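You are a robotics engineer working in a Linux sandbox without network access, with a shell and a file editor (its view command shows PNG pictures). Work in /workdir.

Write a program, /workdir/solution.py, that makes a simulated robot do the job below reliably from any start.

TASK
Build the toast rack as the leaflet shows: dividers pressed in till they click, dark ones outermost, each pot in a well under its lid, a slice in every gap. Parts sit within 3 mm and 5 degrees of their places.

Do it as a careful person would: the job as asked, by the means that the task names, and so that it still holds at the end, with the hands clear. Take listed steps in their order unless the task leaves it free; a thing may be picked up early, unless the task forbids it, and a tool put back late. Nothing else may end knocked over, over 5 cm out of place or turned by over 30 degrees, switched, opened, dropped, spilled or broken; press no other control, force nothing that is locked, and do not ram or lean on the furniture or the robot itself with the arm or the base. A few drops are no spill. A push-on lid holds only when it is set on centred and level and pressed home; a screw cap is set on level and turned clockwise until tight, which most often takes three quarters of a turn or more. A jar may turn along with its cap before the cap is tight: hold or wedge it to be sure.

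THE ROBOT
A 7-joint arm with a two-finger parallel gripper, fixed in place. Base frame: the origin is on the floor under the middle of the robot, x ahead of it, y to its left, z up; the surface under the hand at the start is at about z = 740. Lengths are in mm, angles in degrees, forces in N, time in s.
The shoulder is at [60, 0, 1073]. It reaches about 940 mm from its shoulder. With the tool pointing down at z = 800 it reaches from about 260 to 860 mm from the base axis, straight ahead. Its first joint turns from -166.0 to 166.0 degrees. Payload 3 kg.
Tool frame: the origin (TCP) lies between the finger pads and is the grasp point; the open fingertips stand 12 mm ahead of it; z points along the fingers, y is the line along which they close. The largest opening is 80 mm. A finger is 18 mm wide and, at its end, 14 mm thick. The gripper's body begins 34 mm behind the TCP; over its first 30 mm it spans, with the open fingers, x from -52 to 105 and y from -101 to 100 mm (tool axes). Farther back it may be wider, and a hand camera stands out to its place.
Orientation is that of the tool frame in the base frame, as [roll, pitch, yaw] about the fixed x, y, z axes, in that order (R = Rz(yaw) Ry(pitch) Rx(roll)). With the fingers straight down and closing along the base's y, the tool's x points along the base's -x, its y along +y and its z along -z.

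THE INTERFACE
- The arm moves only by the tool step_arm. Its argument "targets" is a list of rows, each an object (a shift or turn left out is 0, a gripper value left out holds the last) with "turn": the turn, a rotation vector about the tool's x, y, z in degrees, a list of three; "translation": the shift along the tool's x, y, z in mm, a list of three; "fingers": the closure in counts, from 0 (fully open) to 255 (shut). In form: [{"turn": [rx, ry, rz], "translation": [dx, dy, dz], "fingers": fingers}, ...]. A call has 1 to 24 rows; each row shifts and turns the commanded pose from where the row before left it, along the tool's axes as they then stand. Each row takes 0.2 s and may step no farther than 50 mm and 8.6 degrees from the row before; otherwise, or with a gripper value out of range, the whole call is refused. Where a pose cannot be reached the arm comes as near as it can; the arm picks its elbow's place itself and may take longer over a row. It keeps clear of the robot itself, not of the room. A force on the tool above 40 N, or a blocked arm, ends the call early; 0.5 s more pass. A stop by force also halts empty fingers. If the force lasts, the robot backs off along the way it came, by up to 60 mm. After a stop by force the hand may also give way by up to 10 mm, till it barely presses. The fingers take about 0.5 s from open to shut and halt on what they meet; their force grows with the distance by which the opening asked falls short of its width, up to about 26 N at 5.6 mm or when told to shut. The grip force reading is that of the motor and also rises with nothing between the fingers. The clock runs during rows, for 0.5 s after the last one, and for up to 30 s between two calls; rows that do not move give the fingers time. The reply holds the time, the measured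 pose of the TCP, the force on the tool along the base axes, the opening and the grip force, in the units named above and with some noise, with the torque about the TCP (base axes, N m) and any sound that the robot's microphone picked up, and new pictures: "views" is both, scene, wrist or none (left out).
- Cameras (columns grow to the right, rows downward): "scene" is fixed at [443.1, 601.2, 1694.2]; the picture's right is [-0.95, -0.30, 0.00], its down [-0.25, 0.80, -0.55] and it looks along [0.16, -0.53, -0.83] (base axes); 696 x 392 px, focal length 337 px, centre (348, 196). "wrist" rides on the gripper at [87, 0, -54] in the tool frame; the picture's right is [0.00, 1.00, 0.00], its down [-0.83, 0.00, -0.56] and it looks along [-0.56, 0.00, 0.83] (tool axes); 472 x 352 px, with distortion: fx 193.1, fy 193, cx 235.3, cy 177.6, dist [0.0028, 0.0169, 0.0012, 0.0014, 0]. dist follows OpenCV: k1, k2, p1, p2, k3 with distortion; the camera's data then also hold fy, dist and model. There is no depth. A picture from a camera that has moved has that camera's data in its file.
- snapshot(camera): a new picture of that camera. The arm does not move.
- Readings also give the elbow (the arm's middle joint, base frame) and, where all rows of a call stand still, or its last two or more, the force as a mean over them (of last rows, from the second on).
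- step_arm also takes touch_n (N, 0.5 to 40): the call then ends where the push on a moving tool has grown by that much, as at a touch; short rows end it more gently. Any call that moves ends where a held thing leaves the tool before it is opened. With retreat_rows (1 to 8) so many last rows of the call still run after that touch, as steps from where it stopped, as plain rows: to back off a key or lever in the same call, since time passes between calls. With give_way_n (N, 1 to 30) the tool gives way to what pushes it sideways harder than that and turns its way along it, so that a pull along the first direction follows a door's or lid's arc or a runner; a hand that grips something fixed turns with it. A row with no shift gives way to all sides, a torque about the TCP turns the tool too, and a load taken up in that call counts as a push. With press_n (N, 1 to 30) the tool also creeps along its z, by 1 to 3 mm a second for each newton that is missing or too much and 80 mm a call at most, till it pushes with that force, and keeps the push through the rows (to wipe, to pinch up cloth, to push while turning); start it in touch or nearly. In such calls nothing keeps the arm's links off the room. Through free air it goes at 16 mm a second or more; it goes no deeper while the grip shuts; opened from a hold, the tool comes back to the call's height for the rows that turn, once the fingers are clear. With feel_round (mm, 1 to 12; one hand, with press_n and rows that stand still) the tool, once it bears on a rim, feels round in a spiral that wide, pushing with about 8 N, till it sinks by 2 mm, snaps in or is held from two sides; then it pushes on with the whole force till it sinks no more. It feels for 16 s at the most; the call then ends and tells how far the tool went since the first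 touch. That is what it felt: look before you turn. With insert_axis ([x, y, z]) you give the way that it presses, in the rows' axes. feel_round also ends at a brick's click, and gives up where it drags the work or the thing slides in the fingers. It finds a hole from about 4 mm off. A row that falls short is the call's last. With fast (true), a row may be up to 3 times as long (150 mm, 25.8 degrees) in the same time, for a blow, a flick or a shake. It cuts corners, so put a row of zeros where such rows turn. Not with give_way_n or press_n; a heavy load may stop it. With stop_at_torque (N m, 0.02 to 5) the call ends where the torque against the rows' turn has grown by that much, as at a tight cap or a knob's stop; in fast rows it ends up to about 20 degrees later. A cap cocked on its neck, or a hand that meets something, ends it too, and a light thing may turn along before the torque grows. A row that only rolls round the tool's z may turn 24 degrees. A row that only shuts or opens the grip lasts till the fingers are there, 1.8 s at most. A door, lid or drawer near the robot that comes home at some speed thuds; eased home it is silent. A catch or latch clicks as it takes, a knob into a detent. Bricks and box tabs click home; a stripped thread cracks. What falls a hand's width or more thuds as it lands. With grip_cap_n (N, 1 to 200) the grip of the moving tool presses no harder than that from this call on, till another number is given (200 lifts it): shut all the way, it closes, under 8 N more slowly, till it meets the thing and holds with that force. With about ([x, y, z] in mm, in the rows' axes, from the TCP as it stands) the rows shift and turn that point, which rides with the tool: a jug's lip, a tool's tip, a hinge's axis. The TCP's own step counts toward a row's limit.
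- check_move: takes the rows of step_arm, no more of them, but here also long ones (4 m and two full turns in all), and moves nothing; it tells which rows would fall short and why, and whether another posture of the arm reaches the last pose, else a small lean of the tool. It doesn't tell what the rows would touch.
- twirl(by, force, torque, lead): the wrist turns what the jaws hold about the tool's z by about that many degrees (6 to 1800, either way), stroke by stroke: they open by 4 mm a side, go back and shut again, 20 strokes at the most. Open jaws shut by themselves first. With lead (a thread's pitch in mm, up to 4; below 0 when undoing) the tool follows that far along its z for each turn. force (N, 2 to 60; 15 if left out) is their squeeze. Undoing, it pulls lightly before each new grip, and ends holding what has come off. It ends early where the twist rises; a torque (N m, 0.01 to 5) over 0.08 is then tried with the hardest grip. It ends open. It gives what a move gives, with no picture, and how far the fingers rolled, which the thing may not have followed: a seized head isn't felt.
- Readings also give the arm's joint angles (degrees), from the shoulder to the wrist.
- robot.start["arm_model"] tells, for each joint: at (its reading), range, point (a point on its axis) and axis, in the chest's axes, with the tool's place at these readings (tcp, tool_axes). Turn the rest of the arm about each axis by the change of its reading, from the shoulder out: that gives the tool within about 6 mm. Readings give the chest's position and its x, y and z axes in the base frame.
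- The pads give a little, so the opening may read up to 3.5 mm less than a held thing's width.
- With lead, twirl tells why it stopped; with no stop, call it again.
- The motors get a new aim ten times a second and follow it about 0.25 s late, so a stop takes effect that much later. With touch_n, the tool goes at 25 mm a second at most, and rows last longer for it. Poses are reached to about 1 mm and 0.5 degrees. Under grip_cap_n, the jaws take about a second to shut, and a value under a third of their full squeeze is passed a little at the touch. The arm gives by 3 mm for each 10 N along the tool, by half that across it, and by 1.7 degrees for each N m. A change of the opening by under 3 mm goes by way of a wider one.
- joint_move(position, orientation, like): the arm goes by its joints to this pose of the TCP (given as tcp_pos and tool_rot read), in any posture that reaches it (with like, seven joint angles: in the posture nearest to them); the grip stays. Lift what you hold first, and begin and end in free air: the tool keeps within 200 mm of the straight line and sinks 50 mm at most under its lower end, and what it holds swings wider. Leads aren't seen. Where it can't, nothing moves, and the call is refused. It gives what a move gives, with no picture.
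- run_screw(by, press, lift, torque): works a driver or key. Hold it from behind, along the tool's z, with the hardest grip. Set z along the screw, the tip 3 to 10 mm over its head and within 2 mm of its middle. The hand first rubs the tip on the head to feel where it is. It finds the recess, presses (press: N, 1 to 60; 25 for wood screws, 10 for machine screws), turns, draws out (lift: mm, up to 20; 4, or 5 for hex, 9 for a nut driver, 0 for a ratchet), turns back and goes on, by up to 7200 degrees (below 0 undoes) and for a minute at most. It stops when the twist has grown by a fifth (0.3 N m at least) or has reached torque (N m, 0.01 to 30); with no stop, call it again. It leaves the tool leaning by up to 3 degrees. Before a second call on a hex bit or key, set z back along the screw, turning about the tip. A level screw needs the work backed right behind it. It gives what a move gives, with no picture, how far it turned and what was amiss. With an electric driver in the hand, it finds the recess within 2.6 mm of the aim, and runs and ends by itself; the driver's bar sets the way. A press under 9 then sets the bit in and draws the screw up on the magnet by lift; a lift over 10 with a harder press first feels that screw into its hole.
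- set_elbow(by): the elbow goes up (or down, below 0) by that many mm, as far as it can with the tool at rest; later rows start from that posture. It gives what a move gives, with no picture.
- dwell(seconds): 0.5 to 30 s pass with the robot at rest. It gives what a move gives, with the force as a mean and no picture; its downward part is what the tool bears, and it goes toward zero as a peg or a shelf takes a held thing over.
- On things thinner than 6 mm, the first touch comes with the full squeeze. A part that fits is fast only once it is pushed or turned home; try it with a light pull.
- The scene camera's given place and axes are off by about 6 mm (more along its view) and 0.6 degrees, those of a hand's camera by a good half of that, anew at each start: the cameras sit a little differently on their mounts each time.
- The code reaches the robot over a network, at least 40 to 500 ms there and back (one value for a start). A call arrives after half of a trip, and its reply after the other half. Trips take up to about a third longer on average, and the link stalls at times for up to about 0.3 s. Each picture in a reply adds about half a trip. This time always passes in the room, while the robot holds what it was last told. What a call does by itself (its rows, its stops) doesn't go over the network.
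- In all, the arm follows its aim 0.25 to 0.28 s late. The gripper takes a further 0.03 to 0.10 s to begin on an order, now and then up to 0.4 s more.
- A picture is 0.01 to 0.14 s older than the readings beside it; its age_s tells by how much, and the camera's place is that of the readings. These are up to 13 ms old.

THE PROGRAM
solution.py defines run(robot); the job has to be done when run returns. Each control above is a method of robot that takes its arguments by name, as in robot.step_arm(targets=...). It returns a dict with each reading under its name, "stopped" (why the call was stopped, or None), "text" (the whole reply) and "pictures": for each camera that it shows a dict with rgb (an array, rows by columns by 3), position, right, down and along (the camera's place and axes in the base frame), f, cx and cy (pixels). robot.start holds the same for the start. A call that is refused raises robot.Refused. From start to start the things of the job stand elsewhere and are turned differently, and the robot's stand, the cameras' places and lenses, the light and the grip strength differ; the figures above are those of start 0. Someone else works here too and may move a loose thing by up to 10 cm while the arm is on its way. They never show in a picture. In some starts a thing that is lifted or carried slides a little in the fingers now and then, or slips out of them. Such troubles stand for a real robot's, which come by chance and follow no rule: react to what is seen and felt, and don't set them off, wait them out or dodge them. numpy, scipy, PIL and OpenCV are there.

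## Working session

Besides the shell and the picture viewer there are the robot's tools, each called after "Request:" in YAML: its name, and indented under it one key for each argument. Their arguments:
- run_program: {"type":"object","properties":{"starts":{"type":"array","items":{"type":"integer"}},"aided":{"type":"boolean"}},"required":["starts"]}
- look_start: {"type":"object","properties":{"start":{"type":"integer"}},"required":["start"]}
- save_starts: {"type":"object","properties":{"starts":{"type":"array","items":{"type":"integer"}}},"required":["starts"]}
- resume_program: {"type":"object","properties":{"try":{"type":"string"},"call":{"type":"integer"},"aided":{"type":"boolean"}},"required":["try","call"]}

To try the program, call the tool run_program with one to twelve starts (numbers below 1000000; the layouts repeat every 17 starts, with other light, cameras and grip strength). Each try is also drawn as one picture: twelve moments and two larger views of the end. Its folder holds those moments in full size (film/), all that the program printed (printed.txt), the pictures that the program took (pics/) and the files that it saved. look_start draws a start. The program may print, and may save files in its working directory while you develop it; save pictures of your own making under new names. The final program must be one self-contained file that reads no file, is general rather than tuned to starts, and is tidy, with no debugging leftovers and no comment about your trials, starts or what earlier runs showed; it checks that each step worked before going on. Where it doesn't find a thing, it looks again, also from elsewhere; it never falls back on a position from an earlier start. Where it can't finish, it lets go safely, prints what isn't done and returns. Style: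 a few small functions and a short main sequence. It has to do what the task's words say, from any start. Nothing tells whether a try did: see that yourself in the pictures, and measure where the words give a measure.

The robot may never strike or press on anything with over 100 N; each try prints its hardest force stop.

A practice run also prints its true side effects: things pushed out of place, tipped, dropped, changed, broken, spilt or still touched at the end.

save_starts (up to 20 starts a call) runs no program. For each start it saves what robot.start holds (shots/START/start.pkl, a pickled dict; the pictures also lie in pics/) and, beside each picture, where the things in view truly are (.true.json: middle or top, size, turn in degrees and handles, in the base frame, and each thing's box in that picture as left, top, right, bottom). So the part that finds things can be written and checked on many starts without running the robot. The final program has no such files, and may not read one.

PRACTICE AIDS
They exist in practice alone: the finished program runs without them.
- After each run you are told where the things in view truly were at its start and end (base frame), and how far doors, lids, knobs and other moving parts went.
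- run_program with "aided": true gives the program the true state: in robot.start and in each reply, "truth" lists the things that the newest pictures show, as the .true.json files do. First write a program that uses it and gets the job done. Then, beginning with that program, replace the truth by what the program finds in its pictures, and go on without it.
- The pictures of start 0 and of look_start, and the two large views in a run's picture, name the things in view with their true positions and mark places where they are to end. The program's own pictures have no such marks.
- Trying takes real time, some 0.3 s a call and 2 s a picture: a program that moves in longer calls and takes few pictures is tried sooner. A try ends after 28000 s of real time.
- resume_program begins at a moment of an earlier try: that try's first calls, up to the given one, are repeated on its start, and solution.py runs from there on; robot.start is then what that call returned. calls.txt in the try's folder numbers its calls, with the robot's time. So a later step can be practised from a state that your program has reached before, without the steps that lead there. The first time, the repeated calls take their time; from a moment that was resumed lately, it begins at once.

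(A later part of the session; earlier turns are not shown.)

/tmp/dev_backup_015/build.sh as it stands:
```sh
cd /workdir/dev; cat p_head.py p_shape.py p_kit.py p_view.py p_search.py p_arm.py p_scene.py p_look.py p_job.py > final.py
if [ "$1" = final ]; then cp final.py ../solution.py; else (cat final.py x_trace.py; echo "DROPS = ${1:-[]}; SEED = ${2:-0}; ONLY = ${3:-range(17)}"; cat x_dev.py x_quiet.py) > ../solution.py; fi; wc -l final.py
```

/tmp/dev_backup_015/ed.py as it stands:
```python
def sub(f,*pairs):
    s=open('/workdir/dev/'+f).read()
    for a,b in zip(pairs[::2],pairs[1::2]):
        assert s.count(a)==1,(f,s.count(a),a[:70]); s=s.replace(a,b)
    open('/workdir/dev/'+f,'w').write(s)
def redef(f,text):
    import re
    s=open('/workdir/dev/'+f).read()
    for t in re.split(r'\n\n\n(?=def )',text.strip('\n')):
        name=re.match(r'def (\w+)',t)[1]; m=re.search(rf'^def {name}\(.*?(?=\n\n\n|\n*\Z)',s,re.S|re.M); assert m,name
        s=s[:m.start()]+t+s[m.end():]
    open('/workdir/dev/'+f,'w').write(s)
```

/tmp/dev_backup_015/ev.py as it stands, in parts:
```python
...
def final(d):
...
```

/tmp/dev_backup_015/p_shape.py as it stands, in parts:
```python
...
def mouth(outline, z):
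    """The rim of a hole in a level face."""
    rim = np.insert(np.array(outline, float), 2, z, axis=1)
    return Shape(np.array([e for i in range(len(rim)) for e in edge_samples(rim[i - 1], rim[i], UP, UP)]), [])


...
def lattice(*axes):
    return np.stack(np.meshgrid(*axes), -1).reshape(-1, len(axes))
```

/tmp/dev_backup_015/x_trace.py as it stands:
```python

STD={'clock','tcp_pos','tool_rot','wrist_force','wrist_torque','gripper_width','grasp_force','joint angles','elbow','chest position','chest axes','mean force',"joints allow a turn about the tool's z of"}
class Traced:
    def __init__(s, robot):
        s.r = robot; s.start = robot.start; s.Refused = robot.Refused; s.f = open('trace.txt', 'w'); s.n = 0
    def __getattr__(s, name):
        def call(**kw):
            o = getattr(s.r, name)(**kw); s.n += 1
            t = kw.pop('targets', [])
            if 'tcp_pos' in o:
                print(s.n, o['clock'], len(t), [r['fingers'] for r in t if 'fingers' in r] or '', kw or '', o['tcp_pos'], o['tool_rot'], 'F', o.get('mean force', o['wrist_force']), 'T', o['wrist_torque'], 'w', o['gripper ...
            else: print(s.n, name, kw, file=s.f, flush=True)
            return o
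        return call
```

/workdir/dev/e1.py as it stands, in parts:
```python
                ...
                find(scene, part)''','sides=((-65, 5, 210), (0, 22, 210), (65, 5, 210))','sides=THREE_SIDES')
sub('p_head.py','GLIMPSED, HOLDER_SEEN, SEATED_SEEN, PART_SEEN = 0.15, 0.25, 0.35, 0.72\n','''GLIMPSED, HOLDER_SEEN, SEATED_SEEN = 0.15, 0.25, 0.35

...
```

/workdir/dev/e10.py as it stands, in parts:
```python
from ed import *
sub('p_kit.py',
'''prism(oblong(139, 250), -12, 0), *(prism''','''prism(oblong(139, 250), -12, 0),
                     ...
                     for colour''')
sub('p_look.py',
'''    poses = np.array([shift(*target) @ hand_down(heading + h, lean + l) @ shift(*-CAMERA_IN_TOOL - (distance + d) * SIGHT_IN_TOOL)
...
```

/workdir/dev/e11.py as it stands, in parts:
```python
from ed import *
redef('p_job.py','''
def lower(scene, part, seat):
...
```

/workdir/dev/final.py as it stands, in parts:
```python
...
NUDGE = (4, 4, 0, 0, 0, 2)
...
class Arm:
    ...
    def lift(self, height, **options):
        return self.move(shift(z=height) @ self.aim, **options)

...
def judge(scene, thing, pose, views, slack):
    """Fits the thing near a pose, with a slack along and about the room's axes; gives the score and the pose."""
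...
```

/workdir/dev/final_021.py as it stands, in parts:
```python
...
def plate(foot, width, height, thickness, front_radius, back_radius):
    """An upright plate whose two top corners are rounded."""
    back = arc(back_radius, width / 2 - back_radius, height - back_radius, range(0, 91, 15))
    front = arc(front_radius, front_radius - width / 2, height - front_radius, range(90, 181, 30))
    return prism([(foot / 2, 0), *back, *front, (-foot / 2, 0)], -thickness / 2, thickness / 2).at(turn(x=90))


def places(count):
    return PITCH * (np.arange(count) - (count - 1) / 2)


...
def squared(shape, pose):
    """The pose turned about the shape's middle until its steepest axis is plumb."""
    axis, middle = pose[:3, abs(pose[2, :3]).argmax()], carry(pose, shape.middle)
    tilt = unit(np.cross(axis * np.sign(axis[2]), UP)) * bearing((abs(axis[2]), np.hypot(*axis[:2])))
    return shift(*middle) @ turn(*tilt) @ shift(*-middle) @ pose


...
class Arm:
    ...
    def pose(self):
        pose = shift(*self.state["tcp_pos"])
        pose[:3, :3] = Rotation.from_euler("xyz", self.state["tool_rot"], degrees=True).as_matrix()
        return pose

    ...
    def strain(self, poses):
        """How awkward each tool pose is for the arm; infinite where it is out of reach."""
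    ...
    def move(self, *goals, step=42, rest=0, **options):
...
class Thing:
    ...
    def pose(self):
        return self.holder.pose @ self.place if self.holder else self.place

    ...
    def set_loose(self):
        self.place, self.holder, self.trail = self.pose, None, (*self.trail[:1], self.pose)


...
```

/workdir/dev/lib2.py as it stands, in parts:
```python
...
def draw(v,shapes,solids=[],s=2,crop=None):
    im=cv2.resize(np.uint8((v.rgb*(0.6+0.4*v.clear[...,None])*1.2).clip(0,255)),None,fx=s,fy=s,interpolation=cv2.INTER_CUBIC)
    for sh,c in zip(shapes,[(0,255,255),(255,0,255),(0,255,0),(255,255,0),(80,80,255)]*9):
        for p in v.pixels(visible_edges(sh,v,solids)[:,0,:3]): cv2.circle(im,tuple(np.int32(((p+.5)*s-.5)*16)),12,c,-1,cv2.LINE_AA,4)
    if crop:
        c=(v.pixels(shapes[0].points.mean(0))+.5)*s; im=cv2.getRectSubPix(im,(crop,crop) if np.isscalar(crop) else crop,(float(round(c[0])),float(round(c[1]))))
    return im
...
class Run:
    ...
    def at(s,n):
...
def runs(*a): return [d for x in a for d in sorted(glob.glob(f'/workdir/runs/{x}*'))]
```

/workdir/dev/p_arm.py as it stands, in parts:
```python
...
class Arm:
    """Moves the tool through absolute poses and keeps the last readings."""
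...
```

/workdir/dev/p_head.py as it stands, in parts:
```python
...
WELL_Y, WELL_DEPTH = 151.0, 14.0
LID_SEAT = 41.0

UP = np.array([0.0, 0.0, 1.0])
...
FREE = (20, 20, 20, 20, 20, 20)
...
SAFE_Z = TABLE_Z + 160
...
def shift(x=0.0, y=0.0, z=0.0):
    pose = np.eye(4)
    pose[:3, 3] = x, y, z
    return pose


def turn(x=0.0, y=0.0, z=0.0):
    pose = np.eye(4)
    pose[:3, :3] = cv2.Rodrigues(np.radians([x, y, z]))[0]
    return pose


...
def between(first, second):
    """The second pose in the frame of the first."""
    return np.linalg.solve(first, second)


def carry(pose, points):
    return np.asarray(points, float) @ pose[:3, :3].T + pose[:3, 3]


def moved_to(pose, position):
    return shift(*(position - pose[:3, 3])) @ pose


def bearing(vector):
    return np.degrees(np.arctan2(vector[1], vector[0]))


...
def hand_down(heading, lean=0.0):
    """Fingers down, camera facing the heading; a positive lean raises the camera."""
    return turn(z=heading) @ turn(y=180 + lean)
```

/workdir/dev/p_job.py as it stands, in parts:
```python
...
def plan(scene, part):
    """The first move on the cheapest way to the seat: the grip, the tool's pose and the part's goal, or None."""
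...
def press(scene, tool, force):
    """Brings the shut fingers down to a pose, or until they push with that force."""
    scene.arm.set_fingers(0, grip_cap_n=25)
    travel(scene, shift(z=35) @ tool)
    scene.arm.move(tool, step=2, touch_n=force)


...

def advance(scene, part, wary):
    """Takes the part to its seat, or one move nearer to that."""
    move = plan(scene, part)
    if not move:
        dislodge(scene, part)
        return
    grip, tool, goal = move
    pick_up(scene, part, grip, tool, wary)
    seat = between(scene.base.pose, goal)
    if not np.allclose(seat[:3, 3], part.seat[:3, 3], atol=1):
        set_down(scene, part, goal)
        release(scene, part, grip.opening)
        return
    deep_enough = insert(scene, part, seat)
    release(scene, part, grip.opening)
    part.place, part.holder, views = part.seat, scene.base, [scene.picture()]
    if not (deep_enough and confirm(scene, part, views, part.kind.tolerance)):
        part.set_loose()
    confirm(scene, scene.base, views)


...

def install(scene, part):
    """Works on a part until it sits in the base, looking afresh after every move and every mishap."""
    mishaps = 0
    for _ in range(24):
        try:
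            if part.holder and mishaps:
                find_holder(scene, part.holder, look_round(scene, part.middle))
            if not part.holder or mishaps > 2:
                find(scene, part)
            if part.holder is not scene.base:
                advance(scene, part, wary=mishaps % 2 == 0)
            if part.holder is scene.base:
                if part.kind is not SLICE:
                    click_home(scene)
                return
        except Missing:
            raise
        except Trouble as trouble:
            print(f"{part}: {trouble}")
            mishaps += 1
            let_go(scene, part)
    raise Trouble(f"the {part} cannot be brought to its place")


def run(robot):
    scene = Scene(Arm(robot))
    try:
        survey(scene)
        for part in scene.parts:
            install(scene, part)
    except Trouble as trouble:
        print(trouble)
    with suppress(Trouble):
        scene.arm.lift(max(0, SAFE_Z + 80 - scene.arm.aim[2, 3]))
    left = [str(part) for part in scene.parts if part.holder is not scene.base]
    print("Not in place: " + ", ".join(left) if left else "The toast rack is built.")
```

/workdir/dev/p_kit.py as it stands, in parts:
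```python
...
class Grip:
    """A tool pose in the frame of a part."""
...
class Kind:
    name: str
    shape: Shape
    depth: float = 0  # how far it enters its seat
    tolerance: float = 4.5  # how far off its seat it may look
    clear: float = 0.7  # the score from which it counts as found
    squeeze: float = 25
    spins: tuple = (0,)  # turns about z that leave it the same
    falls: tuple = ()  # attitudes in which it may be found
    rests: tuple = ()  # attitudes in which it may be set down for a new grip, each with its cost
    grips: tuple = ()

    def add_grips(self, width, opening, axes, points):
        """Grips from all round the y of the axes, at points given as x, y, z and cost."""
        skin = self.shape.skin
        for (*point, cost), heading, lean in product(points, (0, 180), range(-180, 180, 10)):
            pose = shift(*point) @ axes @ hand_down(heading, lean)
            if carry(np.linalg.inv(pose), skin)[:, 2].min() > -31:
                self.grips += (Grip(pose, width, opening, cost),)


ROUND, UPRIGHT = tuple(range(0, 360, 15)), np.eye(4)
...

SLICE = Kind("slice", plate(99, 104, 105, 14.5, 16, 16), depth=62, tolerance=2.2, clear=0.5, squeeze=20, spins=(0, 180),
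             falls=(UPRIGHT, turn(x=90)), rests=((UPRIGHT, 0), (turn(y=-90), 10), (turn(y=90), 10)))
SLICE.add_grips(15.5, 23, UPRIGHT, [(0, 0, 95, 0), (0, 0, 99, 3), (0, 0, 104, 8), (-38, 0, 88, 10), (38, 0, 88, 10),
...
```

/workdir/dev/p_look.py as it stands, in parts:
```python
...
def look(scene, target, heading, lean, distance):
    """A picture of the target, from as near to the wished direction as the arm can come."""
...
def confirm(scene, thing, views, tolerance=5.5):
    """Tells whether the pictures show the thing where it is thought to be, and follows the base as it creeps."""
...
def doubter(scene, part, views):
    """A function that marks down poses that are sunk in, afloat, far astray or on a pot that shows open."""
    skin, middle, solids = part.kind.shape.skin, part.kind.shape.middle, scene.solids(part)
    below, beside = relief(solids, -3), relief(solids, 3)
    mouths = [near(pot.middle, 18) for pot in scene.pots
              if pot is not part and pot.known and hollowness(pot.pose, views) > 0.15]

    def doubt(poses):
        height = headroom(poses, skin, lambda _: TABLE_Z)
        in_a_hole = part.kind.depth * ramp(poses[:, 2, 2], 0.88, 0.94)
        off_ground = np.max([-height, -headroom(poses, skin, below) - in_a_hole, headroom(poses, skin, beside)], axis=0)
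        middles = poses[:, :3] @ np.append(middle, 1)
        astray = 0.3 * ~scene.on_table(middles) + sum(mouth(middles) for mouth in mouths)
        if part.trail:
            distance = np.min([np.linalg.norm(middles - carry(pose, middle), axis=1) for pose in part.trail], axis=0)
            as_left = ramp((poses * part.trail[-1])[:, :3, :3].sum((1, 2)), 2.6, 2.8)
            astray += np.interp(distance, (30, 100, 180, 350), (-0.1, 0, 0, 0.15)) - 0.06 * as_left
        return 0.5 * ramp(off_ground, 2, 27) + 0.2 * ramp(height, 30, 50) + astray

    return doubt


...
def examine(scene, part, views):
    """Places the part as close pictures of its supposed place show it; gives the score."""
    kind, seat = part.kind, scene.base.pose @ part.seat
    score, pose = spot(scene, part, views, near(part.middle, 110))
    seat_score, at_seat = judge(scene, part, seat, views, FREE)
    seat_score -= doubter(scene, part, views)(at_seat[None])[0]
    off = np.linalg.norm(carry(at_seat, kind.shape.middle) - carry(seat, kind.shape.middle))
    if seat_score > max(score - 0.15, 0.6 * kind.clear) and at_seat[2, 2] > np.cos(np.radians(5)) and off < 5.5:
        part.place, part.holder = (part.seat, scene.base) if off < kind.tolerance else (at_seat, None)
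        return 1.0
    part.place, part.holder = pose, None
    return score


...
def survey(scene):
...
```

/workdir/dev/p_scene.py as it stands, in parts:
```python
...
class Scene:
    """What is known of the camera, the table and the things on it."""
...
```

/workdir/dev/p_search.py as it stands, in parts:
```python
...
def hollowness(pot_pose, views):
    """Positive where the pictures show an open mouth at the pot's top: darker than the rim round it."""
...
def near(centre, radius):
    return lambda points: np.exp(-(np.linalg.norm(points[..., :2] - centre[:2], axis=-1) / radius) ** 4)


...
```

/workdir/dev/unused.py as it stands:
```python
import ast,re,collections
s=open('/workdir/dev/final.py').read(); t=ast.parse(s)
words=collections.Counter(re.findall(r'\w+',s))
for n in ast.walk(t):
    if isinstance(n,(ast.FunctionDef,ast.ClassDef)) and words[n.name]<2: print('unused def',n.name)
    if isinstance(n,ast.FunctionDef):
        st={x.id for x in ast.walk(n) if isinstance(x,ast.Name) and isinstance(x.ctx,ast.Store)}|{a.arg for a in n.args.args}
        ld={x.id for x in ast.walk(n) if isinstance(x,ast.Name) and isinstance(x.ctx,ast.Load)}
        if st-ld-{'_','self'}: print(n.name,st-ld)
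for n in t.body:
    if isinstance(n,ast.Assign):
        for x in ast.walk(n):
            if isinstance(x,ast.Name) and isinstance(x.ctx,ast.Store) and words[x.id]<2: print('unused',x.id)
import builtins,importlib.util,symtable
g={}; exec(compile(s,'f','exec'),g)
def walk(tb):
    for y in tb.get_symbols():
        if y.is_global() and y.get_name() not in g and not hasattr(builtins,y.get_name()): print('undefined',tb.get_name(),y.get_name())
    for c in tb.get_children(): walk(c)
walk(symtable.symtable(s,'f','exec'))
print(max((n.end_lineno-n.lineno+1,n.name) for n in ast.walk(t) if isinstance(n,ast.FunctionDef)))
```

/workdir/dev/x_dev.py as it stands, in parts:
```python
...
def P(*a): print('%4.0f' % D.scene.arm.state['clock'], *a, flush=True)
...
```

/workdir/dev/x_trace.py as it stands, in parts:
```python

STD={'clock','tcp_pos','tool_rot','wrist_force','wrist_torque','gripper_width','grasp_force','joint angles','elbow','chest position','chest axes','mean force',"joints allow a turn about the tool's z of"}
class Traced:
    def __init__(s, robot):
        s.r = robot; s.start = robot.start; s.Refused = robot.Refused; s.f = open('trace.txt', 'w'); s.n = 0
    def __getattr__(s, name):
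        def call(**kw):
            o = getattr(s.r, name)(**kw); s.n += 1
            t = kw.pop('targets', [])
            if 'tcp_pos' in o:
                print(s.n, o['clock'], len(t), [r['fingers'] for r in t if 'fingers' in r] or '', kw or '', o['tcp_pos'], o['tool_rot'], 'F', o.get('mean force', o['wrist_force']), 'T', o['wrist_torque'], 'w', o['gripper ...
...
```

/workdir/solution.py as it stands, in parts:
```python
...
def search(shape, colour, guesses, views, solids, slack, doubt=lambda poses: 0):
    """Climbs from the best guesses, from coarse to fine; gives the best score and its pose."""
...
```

View /workdir/dev/tail.png

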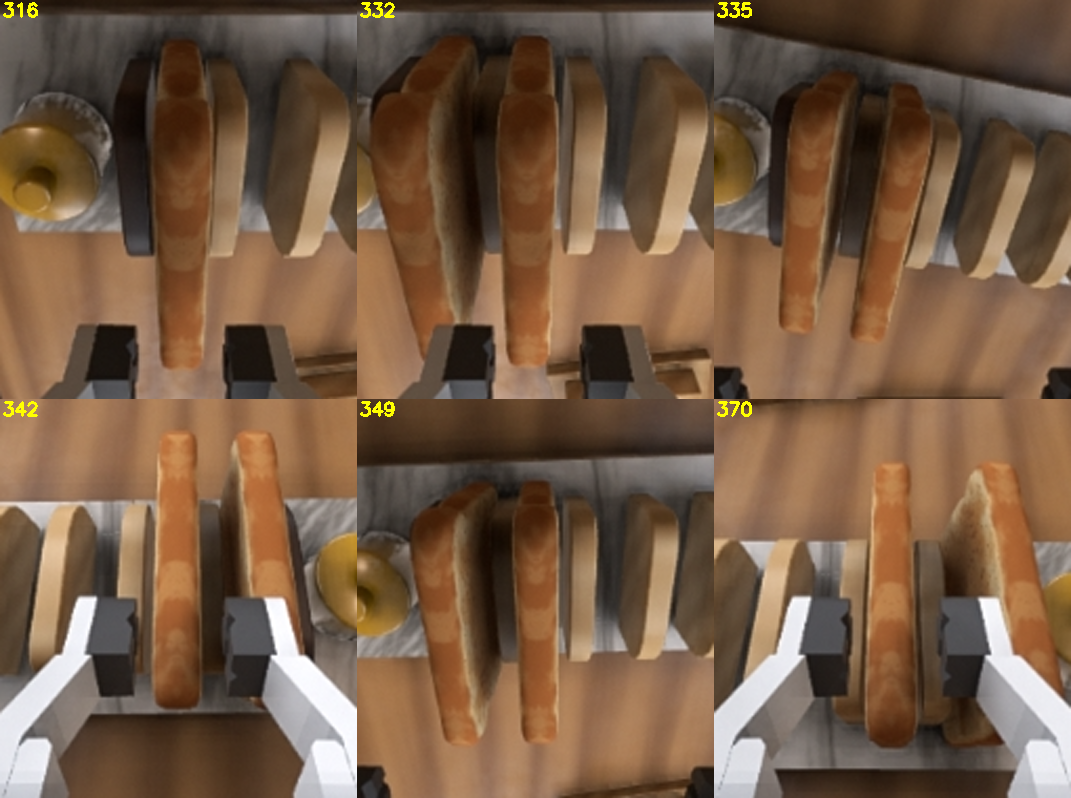

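```bash
cd /workdir/dev && cat > e12.py <<'E'
from ed import *
sub('p_head.py','LID_SEAT = 41.0\n','LID_SEAT, SLICE_HEIGHT = 41.0, 105.0\n')
sub('p_kit.py','''    tolerance: float = 4.5  # how far off its seat it may look
''','''    tolerance: tuple = (4.5, 5)  # how far off and how tilted it may look when it is well seated
    play: tuple = (5.5, 5)  # the same when it is in its seat at all
''','''plate(99, 104, 105, 14.5, 16, 16), depth=62, tolerance=2.2, clear=0.5, squeeze=20, spins=(0, 180),
             falls=(UPRIGHT, turn(x=90)), rests=''','''plate(99, 104, SLICE_HEIGHT, 14.5, 16, 16), depth=62, tolerance=(2.6, 2.5), play=(8, 11),
             clear=0.5, squeeze=20, spins=(0, 180), falls=(UPRIGHT, turn(x=90)),
             rests=''')
sub('p_look.py','''    off = np.linalg.norm(carry(at_seat, kind.shape.middle) - carry(seat, kind.shape.middle))
    if seat_score > max(score - 0.15, 0.6 * kind.clear) and at_seat[2, 2] > np.cos(np.radians(5)) and off < 5.5:
        part.place, part.holder = (part.seat, scene.base) if off < kind.tolerance else (at_seat, None)
''','''    off = np.array([np.linalg.norm(carry(at_seat, kind.shape.middle) - carry(seat, kind.shape.middle)),
                    bearing((at_seat[2, 2], np.hypot(*at_seat[:2, 2])))])
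    if seat_score > max(score - 0.15, 0.6 * kind.clear) and all(off < kind.play):
        part.place, part.holder = (part.seat, scene.base) if all(off < kind.tolerance) else (at_seat, None)
''')
sub('p_job.py','views, part.kind.tolerance)','views, part.kind.tolerance[0])',
'''def advance(scene, part, wary):
    """Takes the part to its seat, or one move nearer to that."""
    move''','''def straighten(scene, part):
    """Draws the top of a leaning slice back over its foot, with the shut fingers."""
    arm, top, foot = scene.arm, carry(part.pose, SLICE_HEIGHT * UP), part.pose[:3, 3]
    tools = np.array([moved_to(scene.base.pose @ hand_down(heading), top + 6 * UP) for heading in range(0, 360, 90)])
    press(scene, tools[arm.strain(tools).argmin()], 2)
    arm.move(shift(*(foot - top)[:2]) @ arm.aim, step=1.5, press_n=2)
    part.place = squared(part.kind.shape, part.pose)


def advance(scene, part, wary):
    """Takes the part to its seat, or one move nearer to that."""
    off = between(scene.base.pose @ part.seat, part.pose)
    if part.kind is SLICE and np.linalg.norm(off[:3, 3]) < 12:
        if abs(off[1, 2]) * SLICE_HEIGHT > 4:
            straighten(scene, part)
            return
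        # Halfway to the gap's middle, the fingers have as much room from the next slice as from this one.
        part.place = scene.base.pose @ part.seat @ shift(off[0, 3], off[1, 3] / 2)
    move''',
'''def run(robot):''','''def inspect(scene):
    """Looks over the finished rack; gives the lids and slices that no longer show in their places."""
    views = []
    for y in (-100, 0, 100):
        views += look(scene, carry(scene.base.pose, [0, y, 60]), bearing(scene.base.pose[:3, 0]), 10, 220)
    moved = [part for part in scene.lids + scene.slices if not confirm(scene, part, views, part.kind.tolerance[0] + 0.5)]
    for part in moved:
        part.set_loose()
    return moved


def run(robot):''',
'''            install(scene, part)
    except''','''            install(scene, part)
        for _ in range(3):
            moved = inspect(scene)
            if not moved:
                break
            for part in moved:
                install(scene, part)
    except''')
E
python3 e12.py; cat x_quiet.py; grep -n "^def \|^for \|^[a-z_A-Z]* *=" x_dev.py | cut -c1-170; grep -n -A12 "^def run" x_dev.py | cut -c1-200
```

```text
_run = run
def run(robot):
    import sys, traceback
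    sys.stdout = open('out.txt', 'w')
    try: _run(robot)
    except Exception: print(traceback.format_exc())
    sys.stdout.flush(); sys.stdout = sys.__stdout__
4:def P(*a): print('%4.0f' % D.scene.arm.state['clock'], *a, flush=True)
5:def tname(p): return {'divider': 'end divider' if p.colour == 'dark' else 'rack divider', 'slice': 'toast slice', 'pot': p.colour + ' pot', 'lid': p.colour + ' pot lid'
6:def err(p, pose=None, views=None):
13:def event(tag, part, views=()):
19:def wrapf(name, after):
26:def rp(p): return f"{p[:3, 3].round()} lean {np.degrees(np.arccos(-p[2, 2].clip(-1, 1))):.0f} post {np.round(D.scene.arm.posture(p))}"
37:def search(*a, **k):
39:def press(scene, *a):
41:def picture(s):
43:def init(s, arm): D.scene = s; _init(s, arm)
45:def bring(scene, part, goal):
63:_install = install
64:def install(scene, part):
66:_job = run
67:def run(robot):
67:def run(robot):
68-    rng = np.random.default_rng(int(robot.start['pictures']['scene']['rgb'].sum()) + SEED)
69-    D.drops = {int(i): rng.uniform(.1, 1) for group, n in DROPS for i in rng.choice(group, n, replace=False)}
70-    try: _job(Dev(robot))
71-    finally:
72-        pickle.dump(D.log, open('log.pkl', 'wb')); pickle.dump(D.ev, open('ev.pkl', 'wb'))
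```

```bash
cd /workdir/dev && cat > x_tip.py <<'E'

TR = np.random.default_rng(); TIP = {'off': set(TR.choice(6, 2, replace=False).tolist()), 'done': False}
_lower2 = lower
def lower(scene, part, seat):
    if part.kind is SLICE and scene.slices.index(part) in TIP['off']:
        TIP['off'].discard(scene.slices.index(part)); a = TR.choice([90, 270, 60, 240, 0]); P('T offset', a)
        seat = seat @ shift(*3.3 * turn(z=a)[:3, 0])
    return _lower2(scene, part, seat)
_inspect2 = inspect
def inspect(scene):
    moved = _inspect2(scene); P('T inspect', [(p.kind.name, round(p.seat[1, 3])) for p in moved])
    if not moved and not TIP['done']:
        TIP['done'] = True
        for i in TR.choice(6, 2, replace=False):
            p = scene.slices[i]; top = carry(p.pose, 105 * UP); s = TR.choice([-1, 1]); P('T tip', round(p.seat[1, 3]), s)
            tools = np.array([moved_to(scene.base.pose @ hand_down(h), top + 6 * UP) for h in range(0, 360, 90)])
            press(scene, tools[scene.arm.strain(tools).argmin()], 2)
            scene.arm.move(shift(*s * 13 * scene.base.pose[:2, 1]) @ scene.arm.aim, step=1.5, press_n=2); scene.arm.lift(40)
        return inspect(scene)
    return moved
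_confirm2 = confirm
def confirm(scene, thing, views, tolerance=5.5):
    if len(views) > 1:
        s, pose = judge(scene, thing, thing.pose, views, NUDGE); P('T conf', thing.kind.name, round(thing.seat[1, 3]), round(s, 2), between(thing.pose, pose)[:2, 3].round(1))
    return _confirm2(scene, thing, views, tolerance)
_straighten2 = straighten
def straighten(scene, part):
    P('T straighten', round(part.seat[1, 3]), round(np.degrees(between(scene.base.pose, part.pose)[1, 2]), 1)); _straighten2(scene, part)
E
cat > tipbuild.sh <<'E'
cd /workdir/dev; bash build.sh final; (cat final.py x_trace.py; echo "DROPS = []; SEED = 0; ONLY = range(17)"; cat x_dev.py x_tip.py x_quiet.py) > ../solution.py
E
bash tipbuild.sh; python3 -c "exec(open('/workdir/solution.py').read())" && awk 'length>120' final.py
```

```text
1471 final.py
    moved = [part for part in scene.lids + scene.slices if not confirm(scene, part, views, part.kind.tolerance[0] + 0.5)]
```

Request:
run_program:
  starts: [4,10,15,16]
  aided: true

```text
start 4: the program ran to its end; ended at 1050 s after 533 calls; force stops 0; side effects: none; picture: runs/023_start4/film.png
truly, at the start (base frame, mm): marble base middle [590.0, -184.0, 753.0], turned -179.0 degrees; jam pot middle [625.0, 210.0, 774.0], turned 167.0 degrees; jam pot lid middle [835.0, 334.0, 754.0], turned 14.0 degrees; honey pot middle [557.0, -37.0, 764.0], turned 72.0 degrees; honey pot lid middle [717.0, 328.0, 754.0], turned 8.0 degrees; toast slice middle [622.0, -437.0, 804.0], turned 11.0 degrees; toast slice middle [629.0, -473.0, 804.0], turned 11.0 degrees; toast slice middle [636.0, -508.0, 804.0], turned 11.0 degrees; toast slice middle [643.0, -543.0, 804.0], turned 11.0 degrees; toast slice middle [650.0,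 -579.0, 804.0], turned 11.0 degrees; toast slice middle [657.0, -614.0, 804.0], turned 11.0 degrees; end divider middle [765.0, 206.0, 789.0], turned -90.0 degrees; rack divider middle [765.0, 278.0, 789.0], turned -90.0 degrees; rack divider middle [765.0, 242.0, 789.0], turned -90.0 degrees; rack divider middle [765.0, 170.0, 789.0], turned -90.0 degrees; rack divider middle [765.0, 98.0, 789.0], turned -90.0 degrees
truly, at the end (base frame, mm): marble base middle [589.0, -184.0, 753.0], turned -179.0 degrees; jam pot middle [742.0, -181.0, 776.0], turned 130.0 degrees; jam pot lid middle [741.0, -181.0, 807.0], turned -30.0 degrees; honey pot middle [438.0, -187.0, 776.0], turned 92.0 degrees; honey pot lid middle [438.0, -187.0, 807.0], turned -95.0 degrees; toast slice middle [500.0, -185.0, 818.0], turned -89.0 degrees; toast slice middle [536.0, -184.0, 818.0], turned -90.0 degrees; toast slice middle [680.0, -182.0, 818.0], turned -89.0 degrees; toast slice middle [571.0, -184.0, 818.0], turned -89.0 degrees; toast slice middle [643.0, -180.0, 818.0], turned -89.0 degrees; toast slice middle [607.0, -183.0, 818.0], turned 91.0 degrees; end divider middle [697.0, -182.0, 791.0], turned -179.0 degrees; rack divider middle [661.0, -182.0, 791.0], turned -179.0 degrees; rack divider middle [625.0, -183.0, 791.0], turned -179.0 degrees; rack divider middle [589.0, -184.0, 791.0], turned -179.0 degrees; rack divider middle [553.0, -184.0, 791.0], turned -179.0 degrees

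start 10: the program ran to its end; ended at 1772 s after 807 calls; force stops 2, the hardest at 50 N; side effects: none; picture: runs/023_start10/film.png
truly, at the start (base frame, mm): marble base middle [598.0, -233.0, 753.0], turned 179.0 degrees; jam pot middle [482.0, 163.0, 769.0], turned -147.0 degrees; jam pot lid middle [551.0, 296.0, 754.0], turned 154.0 degrees; honey pot middle [493.0, 76.0, 771.0], turned -171.0 degrees; honey pot lid middle [730.0, -50.0, 754.0], turned -99.0 degrees; toast slice middle [604.0, -480.0, 804.0], turned -13.0 degrees; toast slice middle [596.0, -515.0, 804.0], turned -13.0 degrees; toast slice middle [588.0, -550.0, 804.0], turned -13.0 degrees; toast slice middle [579.0, -585.0, 804.0], turned -13.0 degrees; toast slice middle [571.0, -620.0, 804.0], turned -13.0 degrees; toast slice middle [563.0, -655.0, 804.0], turned -13.0 degrees; end divider middle [665.0, 156.0, 789.0], turned -90.0 degrees; rack divider middle [665.0, 228.0, 789.0], turned -90.0 degrees; rack divider middle [665.0, 192.0, 789.0], turned -90.0 degrees; rack divider middle [665.0, 120.0, 789.0], turned -90.0 degrees; rack divider middle [665.0, 48.0, 789.0], turned -90.0 degrees
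truly, at the end (base frame, mm): marble base middle [597.0, -232.0, 753.0], turned 179.0 degrees; jam pot middle [748.0, -236.0, 776.0], turned 170.0 degrees; jam pot lid middle [748.0, -234.0, 807.0], turned 104.0 degrees; honey pot middle [447.0, -228.0, 776.0], turned 173.0 degrees; honey pot lid middle [446.0, -229.0, 807.0], turned -123.0 degrees; toast slice middle [508.0, -229.0, 818.0], turned -92.0 degrees; toast slice middle [687.0, -234.0, 818.0], turned -91.0 degrees; toast slice middle [551.0, -80.0, 792.0], turned -2.0 degrees; toast slice middle [652.0, -233.0, 818.0], turned -92.0 degrees; toast slice middle [576.0, -231.0, 818.0], turned -91.0 degrees; toast slice middle [615.0, -233.0, 818.0], turned 89.0 degrees; end divider middle [705.0, -235.0, 792.0], turned 179.0 degrees; rack divider middle [669.0, -234.0, 791.0], turned 178.0 degrees; rack divider middle [633.0, -233.0, 791.0], turned 179.0 degrees; rack divider middle [597.0, -232.0, 792.0], turned 178.0 degrees; rack divider middle [561.0, -231.0, 791.0], turned 179.0 degrees

start 15: the program ran to its end; ended at 897 s after 443 calls; force stops 0; side effects: none; picture: runs/023_start15/film.png
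truly, at the start (base frame, mm): marble base middle [503.0, -245.0, 753.0], turned 87.0 degrees; jam pot middle [471.0, 156.0, 764.0], turned 102.0 degrees; jam pot lid middle [572.0, 317.0, 754.0], turned -176.0 degrees; honey pot middle [665.0, 283.0, 764.0], turned 63.0 degrees; honey pot lid middle [455.0, -10.0, 754.0], turned -73.0 degrees; toast slice middle [565.0, -485.0, 804.0], turned 0.0 degrees; toast slice middle [565.0, -521.0, 804.0], turned 0.0 degrees; toast slice middle [565.0, -557.0, 804.0], turned 0.0 degrees; toast slice middle [565.0, -593.0, 804.0], turned 0.0 degrees; toast slice middle [565.0, -629.0, 804.0], turned 0.0 degrees; toast slice middle [565.0, -665.0, 804.0], turned 0.0 degrees; end divider middle [665.0, 156.0, 789.0], turned -90.0 degrees; rack divider middle [665.0, 228.0, 789.0], turned -90.0 degrees; rack divider middle [665.0, 192.0, 789.0], turned -90.0 degrees; rack divider middle [665.0, 120.0, 789.0], turned -90.0 degrees; rack divider middle [665.0, 48.0, 789.0], turned -90.0 degrees
truly, at the end (base frame, mm): marble base middle [502.0, -245.0, 753.0], turned 87.0 degrees; jam pot middle [511.0, -95.0, 776.0], turned 7.0 degrees; jam pot lid middle [510.0, -94.0, 807.0], turned 95.0 degrees; honey pot middle [495.0, -395.0, 776.0], turned -34.0 degrees; honey pot lid middle [495.0, -397.0, 807.0], turned -122.0 degrees; toast slice middle [507.0, -155.0, 818.0], turned -3.0 degrees; toast slice middle [507.0, -191.0, 818.0], turned -3.0 degrees; toast slice middle [504.0, -227.0, 818.0], turned -3.0 degrees; toast slice middle [501.0, -263.0, 818.0], turned -3.0 degrees; toast slice middle [500.0, -299.0, 818.0], turned -3.0 degrees; toast slice middle [500.0, -336.0, 818.0], turned -3.0 degrees; end divider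 middle [508.0, -137.0, 791.0], turned -93.0 degrees; rack divider middle [506.0, -173.0, 791.0], turned -93.0 degrees; rack divider middle [504.0, -209.0, 791.0], turned -93.0 degrees; end divider middle [497.0, -353.0, 791.0], turned -93.0 degrees; divider board middle [610.0, 120.0, 752.0], turned -90.0 degrees

start 16: the program ran to its end; ended at 972 s after 536 calls; force stops 0; side effects: none; picture: runs/023_start16/film.png
truly, at the start (base frame, mm): marble base middle [327.0, -439.0, 753.0], turned 64.0 degrees; jam pot middle [739.0, -333.0, 764.0], turned 37.0 degrees; jam pot lid middle [767.0, -150.0, 754.0], turned -146.0 degrees; honey pot middle [588.0, -209.0, 774.0], turned -154.0 degrees; honey pot lid middle [529.0, -158.0, 755.0], turned -128.0 degrees; toast slice middle [108.0, -583.0, 804.0], turned -46.0 degrees; toast slice middle [83.0, -608.0, 804.0], turned -46.0 degrees; toast slice middle [57.0, -633.0, 804.0], turned -46.0 degrees; toast slice middle [31.0, -658.0, 804.0], turned -46.0 degrees; toast slice middle [5.0, -683.0, 804.0], turned -46.0 degrees; toast slice middle [-20.0, -709.0, 804.0], turned -46.0 degrees; end divider middle [687.0, -254.0, 789.0], turned -135.0 degrees; rack divider middle [738.0, -203.0, 789.0], turned -135.0 degrees; rack divider middle [712.0, -228.0, 789.0], turned -135.0 degrees; rack divider middle [661.0, -279.0, 789.0], turned -135.0 degrees; rack divider middle [610.0, -330.0, 789.0], turned -135.0 degrees
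truly, at the end (base frame, mm): marble base middle [326.0, -438.0, 753.0], turned 64.0 degrees; jam pot middle [392.0, -303.0, 776.0], turned -38.0 degrees; jam pot lid middle [393.0, -303.0, 807.0], turned 135.0 degrees; honey pot lid middle [259.0, -574.0, 807.0], turned -174.0 degrees; toast slice middle [365.0, -356.0, 818.0], turned -26.0 degrees; toast slice middle [351.0, -391.0, 818.0], turned -26.0 degrees; toast slice middle [334.0, -422.0, 818.0], turned -26.0 degrees; toast slice middle [318.0, -454.0, 818.0], turned -26.0 degrees; toast slice middle [303.0, -487.0, 818.0], turned -26.0 degrees; toast slice middle [287.0, -518.0, 818.0], turned -27.0 degrees; end divider middle [374.0, -341.0, 791.0], turned -116.0 degrees; rack divider middle [358.0, -374.0, 791.0], turned -116.0 degrees; rack divider middle [342.0, -406.0, 791.0], turned -116.0 degrees; divider board middle [622.0, -240.0, 752.0], turned -135.0 degrees; toast rack leaflet middle [694.0, -608.0, 873.0], turned -134.0 degrees
```

```bash
cd /workdir/dev; cp final_021.py ../solution.py; cat > evt.py <<'E'
import sys,glob,re
for d in sorted(glob.glob(f'/workdir/runs/{sys.argv[1]}*')):
    T=open(d+'/out.txt').read().splitlines(); o=[]
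    for l in T[next(i for i,l in enumerate(T) if 'toast slice' in l):-1]:
        m=re.search(r'#(\d+) (\w+) (\w+) (\w+) (\S+)',l)
        if ' T conf' in l: continue
        if ' T ' in l[:8]: o.append(re.sub(r"[\[\]()',]|slice",'',l[7:]).replace('  ',' ').upper())
        elif m and m[2]=='examine': o.append(f"E{m[1]}({m[5][:4]},t{re.search(r'tilt (.[0-9]*)',l)[1]})")
        elif m and m[2]=='insert': o.append('in' if m[5]=='True' else '!shallow')
        elif m and m[2]=='dislodge': o.append('D'+m[1])
        elif m and m[2]=='plan': o.append('G'+m[1])
        elif not m and ':' in l: o.append(l.split(':')[1][:24])
    print('==',d[-7:],T[-1][:40],'\n  ','|'.join(o)[:1100])
E
python3 evt.py 023
```

```text
== start10 The toast rack is built. 
   G107|in|G115|in|G123|in|G131|OFFSET 60|in|E139(1.00,t1)|G142| the fingers met somethi|E144(1.00,t0)|G147| the fingers met somethi|E148(1.00,t1)|G151| the fingers met somethi|E153(1.00,t1)|G156| the fingers met somethi|E157(1.00,t1)|G160|in|G168|in|G176|OFFSET 270|in|INSPECT 90 18|E210(1.00,t1)|G213|in|E221(1.00,t1)|G224|in|INSPECT |TIP -54 1|TIP -18 1|INSPECT -54|E264(0.88,t92)|G267| the fingers met somethi|E269(0.77,t12)|E272(0.53,t11)|G275| the white base is not t|E281(0.80,t170)|E284(0.62,t0)|G287|in|INSPECT 18|E311(0.63,t11)|E314(0.61,t10)|G317| the fingers met somethi|E319(0.83,t12)|E322(0.67,t10)|G325|in|E332(1.00,t0)|G335|in
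== start15 The toast rack is built. 
   G107|in|G115|OFFSET 0|in|E123(1.00,t1)|G126|in|G134|in|G142|in|G150|in|G158|OFFSET 270|in|E172(1.00,t0)|G175|in|INSPECT |TIP -54 -1|TIP 18 1|INSPECT 
== start16 The toast rack is built. 
   G107|OFFSET 90|in|E115(1.00,t1)|G118|in|G126|in|G134|OFFSET 0|in|E142(1.00,t1)|G145|in|G153|in|G161|in|G169|in|INSPECT |TIP 18 -1|TIP 90 -1|INSPECT 
== _start4 The toast rack is built. 
   G112|OFFSET 240|in|E120(1.00,t1)|G123|in|G131|OFFSET 90|in|E139(1.00,t1)|G142|in|G150|in|G158|in|G166|in|G174|E177(0.59,t0)|E180(0.60,t0)|G183|in|INSPECT |TIP 18 1|TIP 90 -1|INSPECT 
```

```bash
cd /workdir/dev; grep -E "#(139|142|160|210|221|264|267|272|275|284|287|314|317|322|325|332) " ../runs/023_start10/out.txt | grep -E "examine|plan" | python3 -c "
import sys,re
for l in sys.stdin: print(re.sub(r'\.(?=[ \]])','',re.sub(r'  +',' ',l)).replace('[ ','[').replace('toast slice ','').rstrip()[:150])"; grep -n "passed its limit" ../runs/023_start10/trace.txt | cut -c1-120; grep -E " T (conf|inspect)" ../runs/023_start10/out.txt | cut -c8- | tail -18 | tr '\n' ';' | sed 's/conf //g; s/slice//g; s/  */ /g'
python3 - <<'E'
from lib2 import *
R=Run('023_start10'); I=[]
for n in 139,264,272,284:
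    sc,p,V=R.at(n)
    I+=[cv2.putText(draw(v,[p.kind.shape.at(p.pose)],s=1.4,crop=280),str(n),(2,14),0,.5,(0,255,255),1) for v in (V[0],V[2])]
cv2.imwrite('tail.png',np.vstack([np.hstack(I[::2]),np.hstack(I[1::2])])[...,::-1])
E
```

```text
 759 #139 examine 1.00 err [-0.2 0.3 -0.7] tilt 1/90 [654 -234 817] views [73, 74, 75] 7s
 759 #142 plan w 15.5 at [0 0 95] pick [653 -235 861] lean 0 post [550 41 -70] place [651 -234 861] lean 0 post [548 41 -70] up [0 0 1]
 886 #160 plan w 15.5 at [0 0 99] pick [653 -234 865] lean 0 post [549 42 -70] place [651 -234 865] lean 0 post [548 42 -70] up [0 0 1]
1032 #210 examine 1.00 err [-0.1 -0.1 1.7] tilt 1/90 [683 -234 820] views [102, 103, 104] 7s
1084 #221 examine 1.00 err [0.7 0.2 -0.3] tilt 1/90 [612 -232 818] views [108, 109, 110] 7s
1183 #264 examine 0.88 err [2.9 -10.4 -2.8] tilt 92/90 [589 -234 817] views [120, 121, 122] 7s
1183 #267 plan w 15.5 at [-42 0 50] pick [580 -235 859] lean 12 post [444 17 115] place [316 -355 834] lean 0 post [351 21 -6] up [-1 0 0]
1241 #272 examine 0.53 err [-1.2 9.3 -2.2] tilt 11/90 [625 -231 818] views [124, 125, 126, 127, 128, 129] 13s
1241 #275 plan w 15.5 at [0 0 95] pick [616 -231 859] lean 1 post [518 39 -68] place [543 -231 861] lean 0 post [447 32 -66] up [0 0 1]
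1479 #284 examine 0.62 err [-0.4 -0.6 0.5] tilt 0/90 [354 -429 793] views [144, 145, 146, 147, 148, 149] 16s
1479 #287 plan w 15.5 at [0 0 95] pick [354 -429 835] lean 0 post [433 28 -86] place [543 -231 861] lean 0 post [447 32 -66] up [0 0 1]
1582 #314 examine 0.61 err [-0.5 -8.5 -0.8] tilt 10/90 [534 -229 819] views [156, 157, 158, 159, 160, 161] 12s
1582 #317 plan w 15.5 at [0 0 104] pick [544 -229 869] lean 10 post [483 47 -68] place [615 -233 870] lean 0 post [514 39 -69] up [0 0 1]
1652 #322 examine 0.67 err [0.6 8.4 -2.6] tilt 10/90 [552 -231 817] views [163, 164, 165, 166, 167, 168] 13s
1652 #325 plan w 15.5 at [0 0 104] pick [543 -231 868] lean 10 post [416 19 -65] place [615 -233 870] lean 0 post [514 39 -69] up [0 0 1]
1726 #332 examine 1.00 err [1.4 -0.4 0.1] tilt 0/90 [612 -233 818] views [171, 172, 173] 7s
602:602 1278.8 9  {'touch_n': 12} [549.1, -232.9, 942.0] [179.1, 0.2, 88.5] F [0.3, -0.5, 3.5] T [-0.01, 0.0, 0.01] w 15
737:737 1611.5 3 [0]  [543.0, -230.2, 889.5] [-169.9, -0.4, 88.2] F [-2.32, 0.88, 3.86] T [0.04, 0.03, -0.03] w 54.6 0.0
lid 151 0.99 [-1.8 0.2];lid -151 0.82 [-0.3 0.5]; -90 0.35 [-1.9 1.4]; 90 0.35 [-1.3 0.4]; -54 0.05 [-2.1 -3.2]; 54 0.33 [-2.2 1.2]; -18 0.37 [-2.3 0.2]; 18 0.38 [-2.2 0.9];inspect [('', -54)];lid 151 1.01 [-2.7 0.3];lid -151 0.85 [0.1 0.7]; -90 0.31 [-1.7 1.4]; 90 0.47 [-1.7 0.6]; -54 0.34 [-2.4 0.3]; 54 0.33 [-2.6 0.8]; -18 0.38 [-2.3 0.3]; 18 -0.26 [-3.1 0.2];inspect [('', 18)];
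```

View /workdir/dev/tail.png

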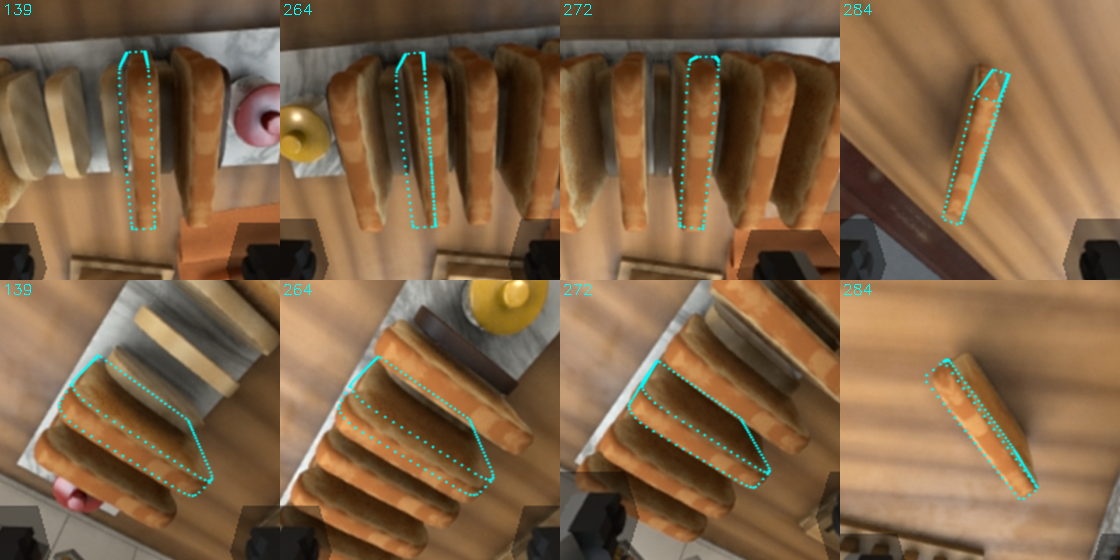

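```bash
cd /workdir/dev && cat > e13.py <<'E'
from ed import *
sub('p_look.py','''sunk in, afloat, far astray or on a pot that shows open."""''','''sunk in, afloat, far astray, on an open pot or in a filled gap."""''',
'''    mouths = [near(pot.middle, 18) for pot in scene.pots
              if pot is not part and pot.known and hollowness(pot.pose, views) > 0.15]
''','''    barred = [near(pot.middle, 18) for pot in scene.pots
              if pot is not part and pot.known and hollowness(pot.pose, views) > 0.15]
    barred += [near(carry(other.pose, [x, 0, 0]), 22) for other in scene.slices for x in (-35, 0, 35)
               if part.kind is SLICE and other is not part and other.holder is scene.base]
''','sum(mouth(middles) for mouth in mouths)','sum(place(middles) for place in barred)',
'''    seat_score, at_seat = judge(scene, part, seat, views, FREE)
''','''    leans = (0, -4, 4, -8, 8) if kind is SLICE else (0,)
    seat_score, at_seat = max((judge(scene, part, seat @ shift(y=lean / 3) @ turn(x=lean), views, FREE)
                               for lean in leans), key=lambda found: found[0])
''')
redef('p_job.py','''
def inspect(scene):
    """Looks over the finished rack; gives the lids and slices that no longer show in their places."""
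    base, views = scene.base.pose, []
    for y, side in (-70, 0), (70, 0), (70, 180), (-70, 180):
        views += look(scene, carry(base, [0, y, 60]), bearing(base[:3, 0]) + side, 10, 220)
    moved = [part for part in scene.lids + scene.slices if not confirm(scene, part, views, part.kind.tolerance[0] + 0.4)]
    for part in moved:
        part.set_loose()
    return moved


def run(robot):
    scene = Scene(Arm(robot))
    try:
        survey(scene)
        waiting = scene.parts
        for _ in range(4):
            for part in waiting:
                install(scene, part)
            waiting = inspect(scene)
            if not waiting:
                break
    except Trouble as trouble:
        print(trouble)
    with suppress(Trouble):
        scene.arm.lift(max(0, SAFE_Z + 80 - scene.arm.aim[2, 3]))
    left = [str(part) for part in scene.parts if part.holder is not scene.base]
    print("Not in place: " + ", ".join(left) if left else "The toast rack is built.")
''')
sub('p_job.py','''scene.lids + scene.slices if not confirm''','''scene.lids + scene.slices
             if not confirm''',
'''def advance(scene, part, wary):''','''def plan_in_gap(scene, part, off):
    """The move for a slice that stands off its gap's middle: a shallow grip that shares the room on both sides."""
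    seat, angles = scene.base.pose @ part.seat, lattice((0, 180), (0, -15, 15))
    hands = np.array([shift(z=SLICE_HEIGHT - 3) @ hand_down(*pair) for pair in angles])
    hand = hands[np.argmin(scene.arm.strain(seat @ hands) + abs(angles[:, 1]) / 3)]
    return Grip(hand, SLICE.grips[0].width, 21.5, 0), seat @ shift(off[0, 3], off[1, 3] / 2) @ hand, seat


def advance(scene, part, wary):''',
'''    if part.kind is SLICE and np.linalg.norm(off[:3, 3]) < 12:
        if abs(off[1, 2]) * SLICE_HEIGHT > 4:
            straighten(scene, part)
            return
        # Halfway to the gap's middle, the fingers have as much room from the next slice as from this one.
        part.place = scene.base.pose @ part.seat @ shift(off[0, 3], off[1, 3] / 2)
    move = plan(scene, part)
''','''    in_gap = part.kind is SLICE and np.linalg.norm(off[:3, 3]) < 12
    if in_gap and abs(off[1, 2]) * SLICE_HEIGHT > 4:
        straighten(scene, part)
        return
    move = plan_in_gap(scene, part, off) if in_gap else plan(scene, part)
''')
sub('x_tip.py',"s * 13 *","s * 20 *")
E
python3 e13.py; cat p_head.py p_shape.py p_kit.py p_view.py p_search.py p_arm.py p_scene.py p_look.py p_job.py | awk 'length>120'
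cat > exs.py <<'E'
from lib2 import *
import re
k=int(sys.argv[1]); J=[(d,int(m[1])) for d in runs('023') for l in open(d+'/out.txt') if (m:=re.search(r'#(\d+) examine toast',l))]
for d,n in J[k::2]:
    R=Run(d); sc,p,V=R.at(n); s=examine(sc,p,V); o=between(sc.base.pose@p.seat,p.pose); c=carry(o,[0,0,52.5])-[0,0,52.5]
    print(d[-2:],n,f'{s:.2f}','S' if p.holder else '-',*c[:2].round(1),'lean',round(np.degrees(o[1,2]),1),end='; ')
E
(python3 exs.py 0 > /tmp/a & python3 exs.py 1 > /tmp/b; wait); cat /tmp/a /tmp/b
```

```text
10 139 1.00 - 0.2 3.3 lean -0.1; 10 148 1.00 - -0.0 3.3 lean -0.1; 10 157 1.00 - -0.1 3.3 lean -0.0; 10 221 1.00 - -0.8 -2.9 lean -0.3; 10 269 1.00 - -0.2 -4.6 lean -5.3; 10 281 0.76 - 204.3 -182.2 lean -0.0; 10 311 0.51 - 138.1 112.9 lean -53.5; 10 319 0.66 - 8.1 -8.2 lean -19.2; 10 332 1.00 - 0.7 -3.6 lean -0.4; 15 172 1.00 - -1.1 -3.4 lean -0.2; 16 142 1.00 - -2.7 -0.9 lean 0.1; t4 139 1.00 - -0.2 3.5 lean -1.0; t4 180 0.61 - -368.3 -136.3 lean -0.0; 10 144 1.00 - 0.1 2.9 lean 0.0; 10 153 1.00 - 0.3 3.2 lean -0.1; 10 210 1.00 - -0.6 -4.5 lean -1.2; 10 264 1.00 - 0.0 2.7 lean 7.7; 10 272 1.00 - -0.2 -3.8 lean -6.0; 10 284 0.62 - 202.1 -183.6 lean -0.0; 10 314 0.25 - -152.3 -68.2 lean -0.0; 10 322 0.34 - 1.3 -4.6 lean -23.3; 15 123 1.00 - 3.7 -0.3 lean 1.0; 16 115 1.00 - 1.2 3.6 lean 0.5; t4 120 1.00 - -2.3 -2.4 lean -0.7; t4 177 0.59 - -368.5 -136.2 lean 0.0; 
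```

```bash
cd /workdir/dev && bash tipbuild.sh && python3 unused.py
```

```text
1481 final.py
unused def __str__
undefined top y
(27, 'scorer')
```

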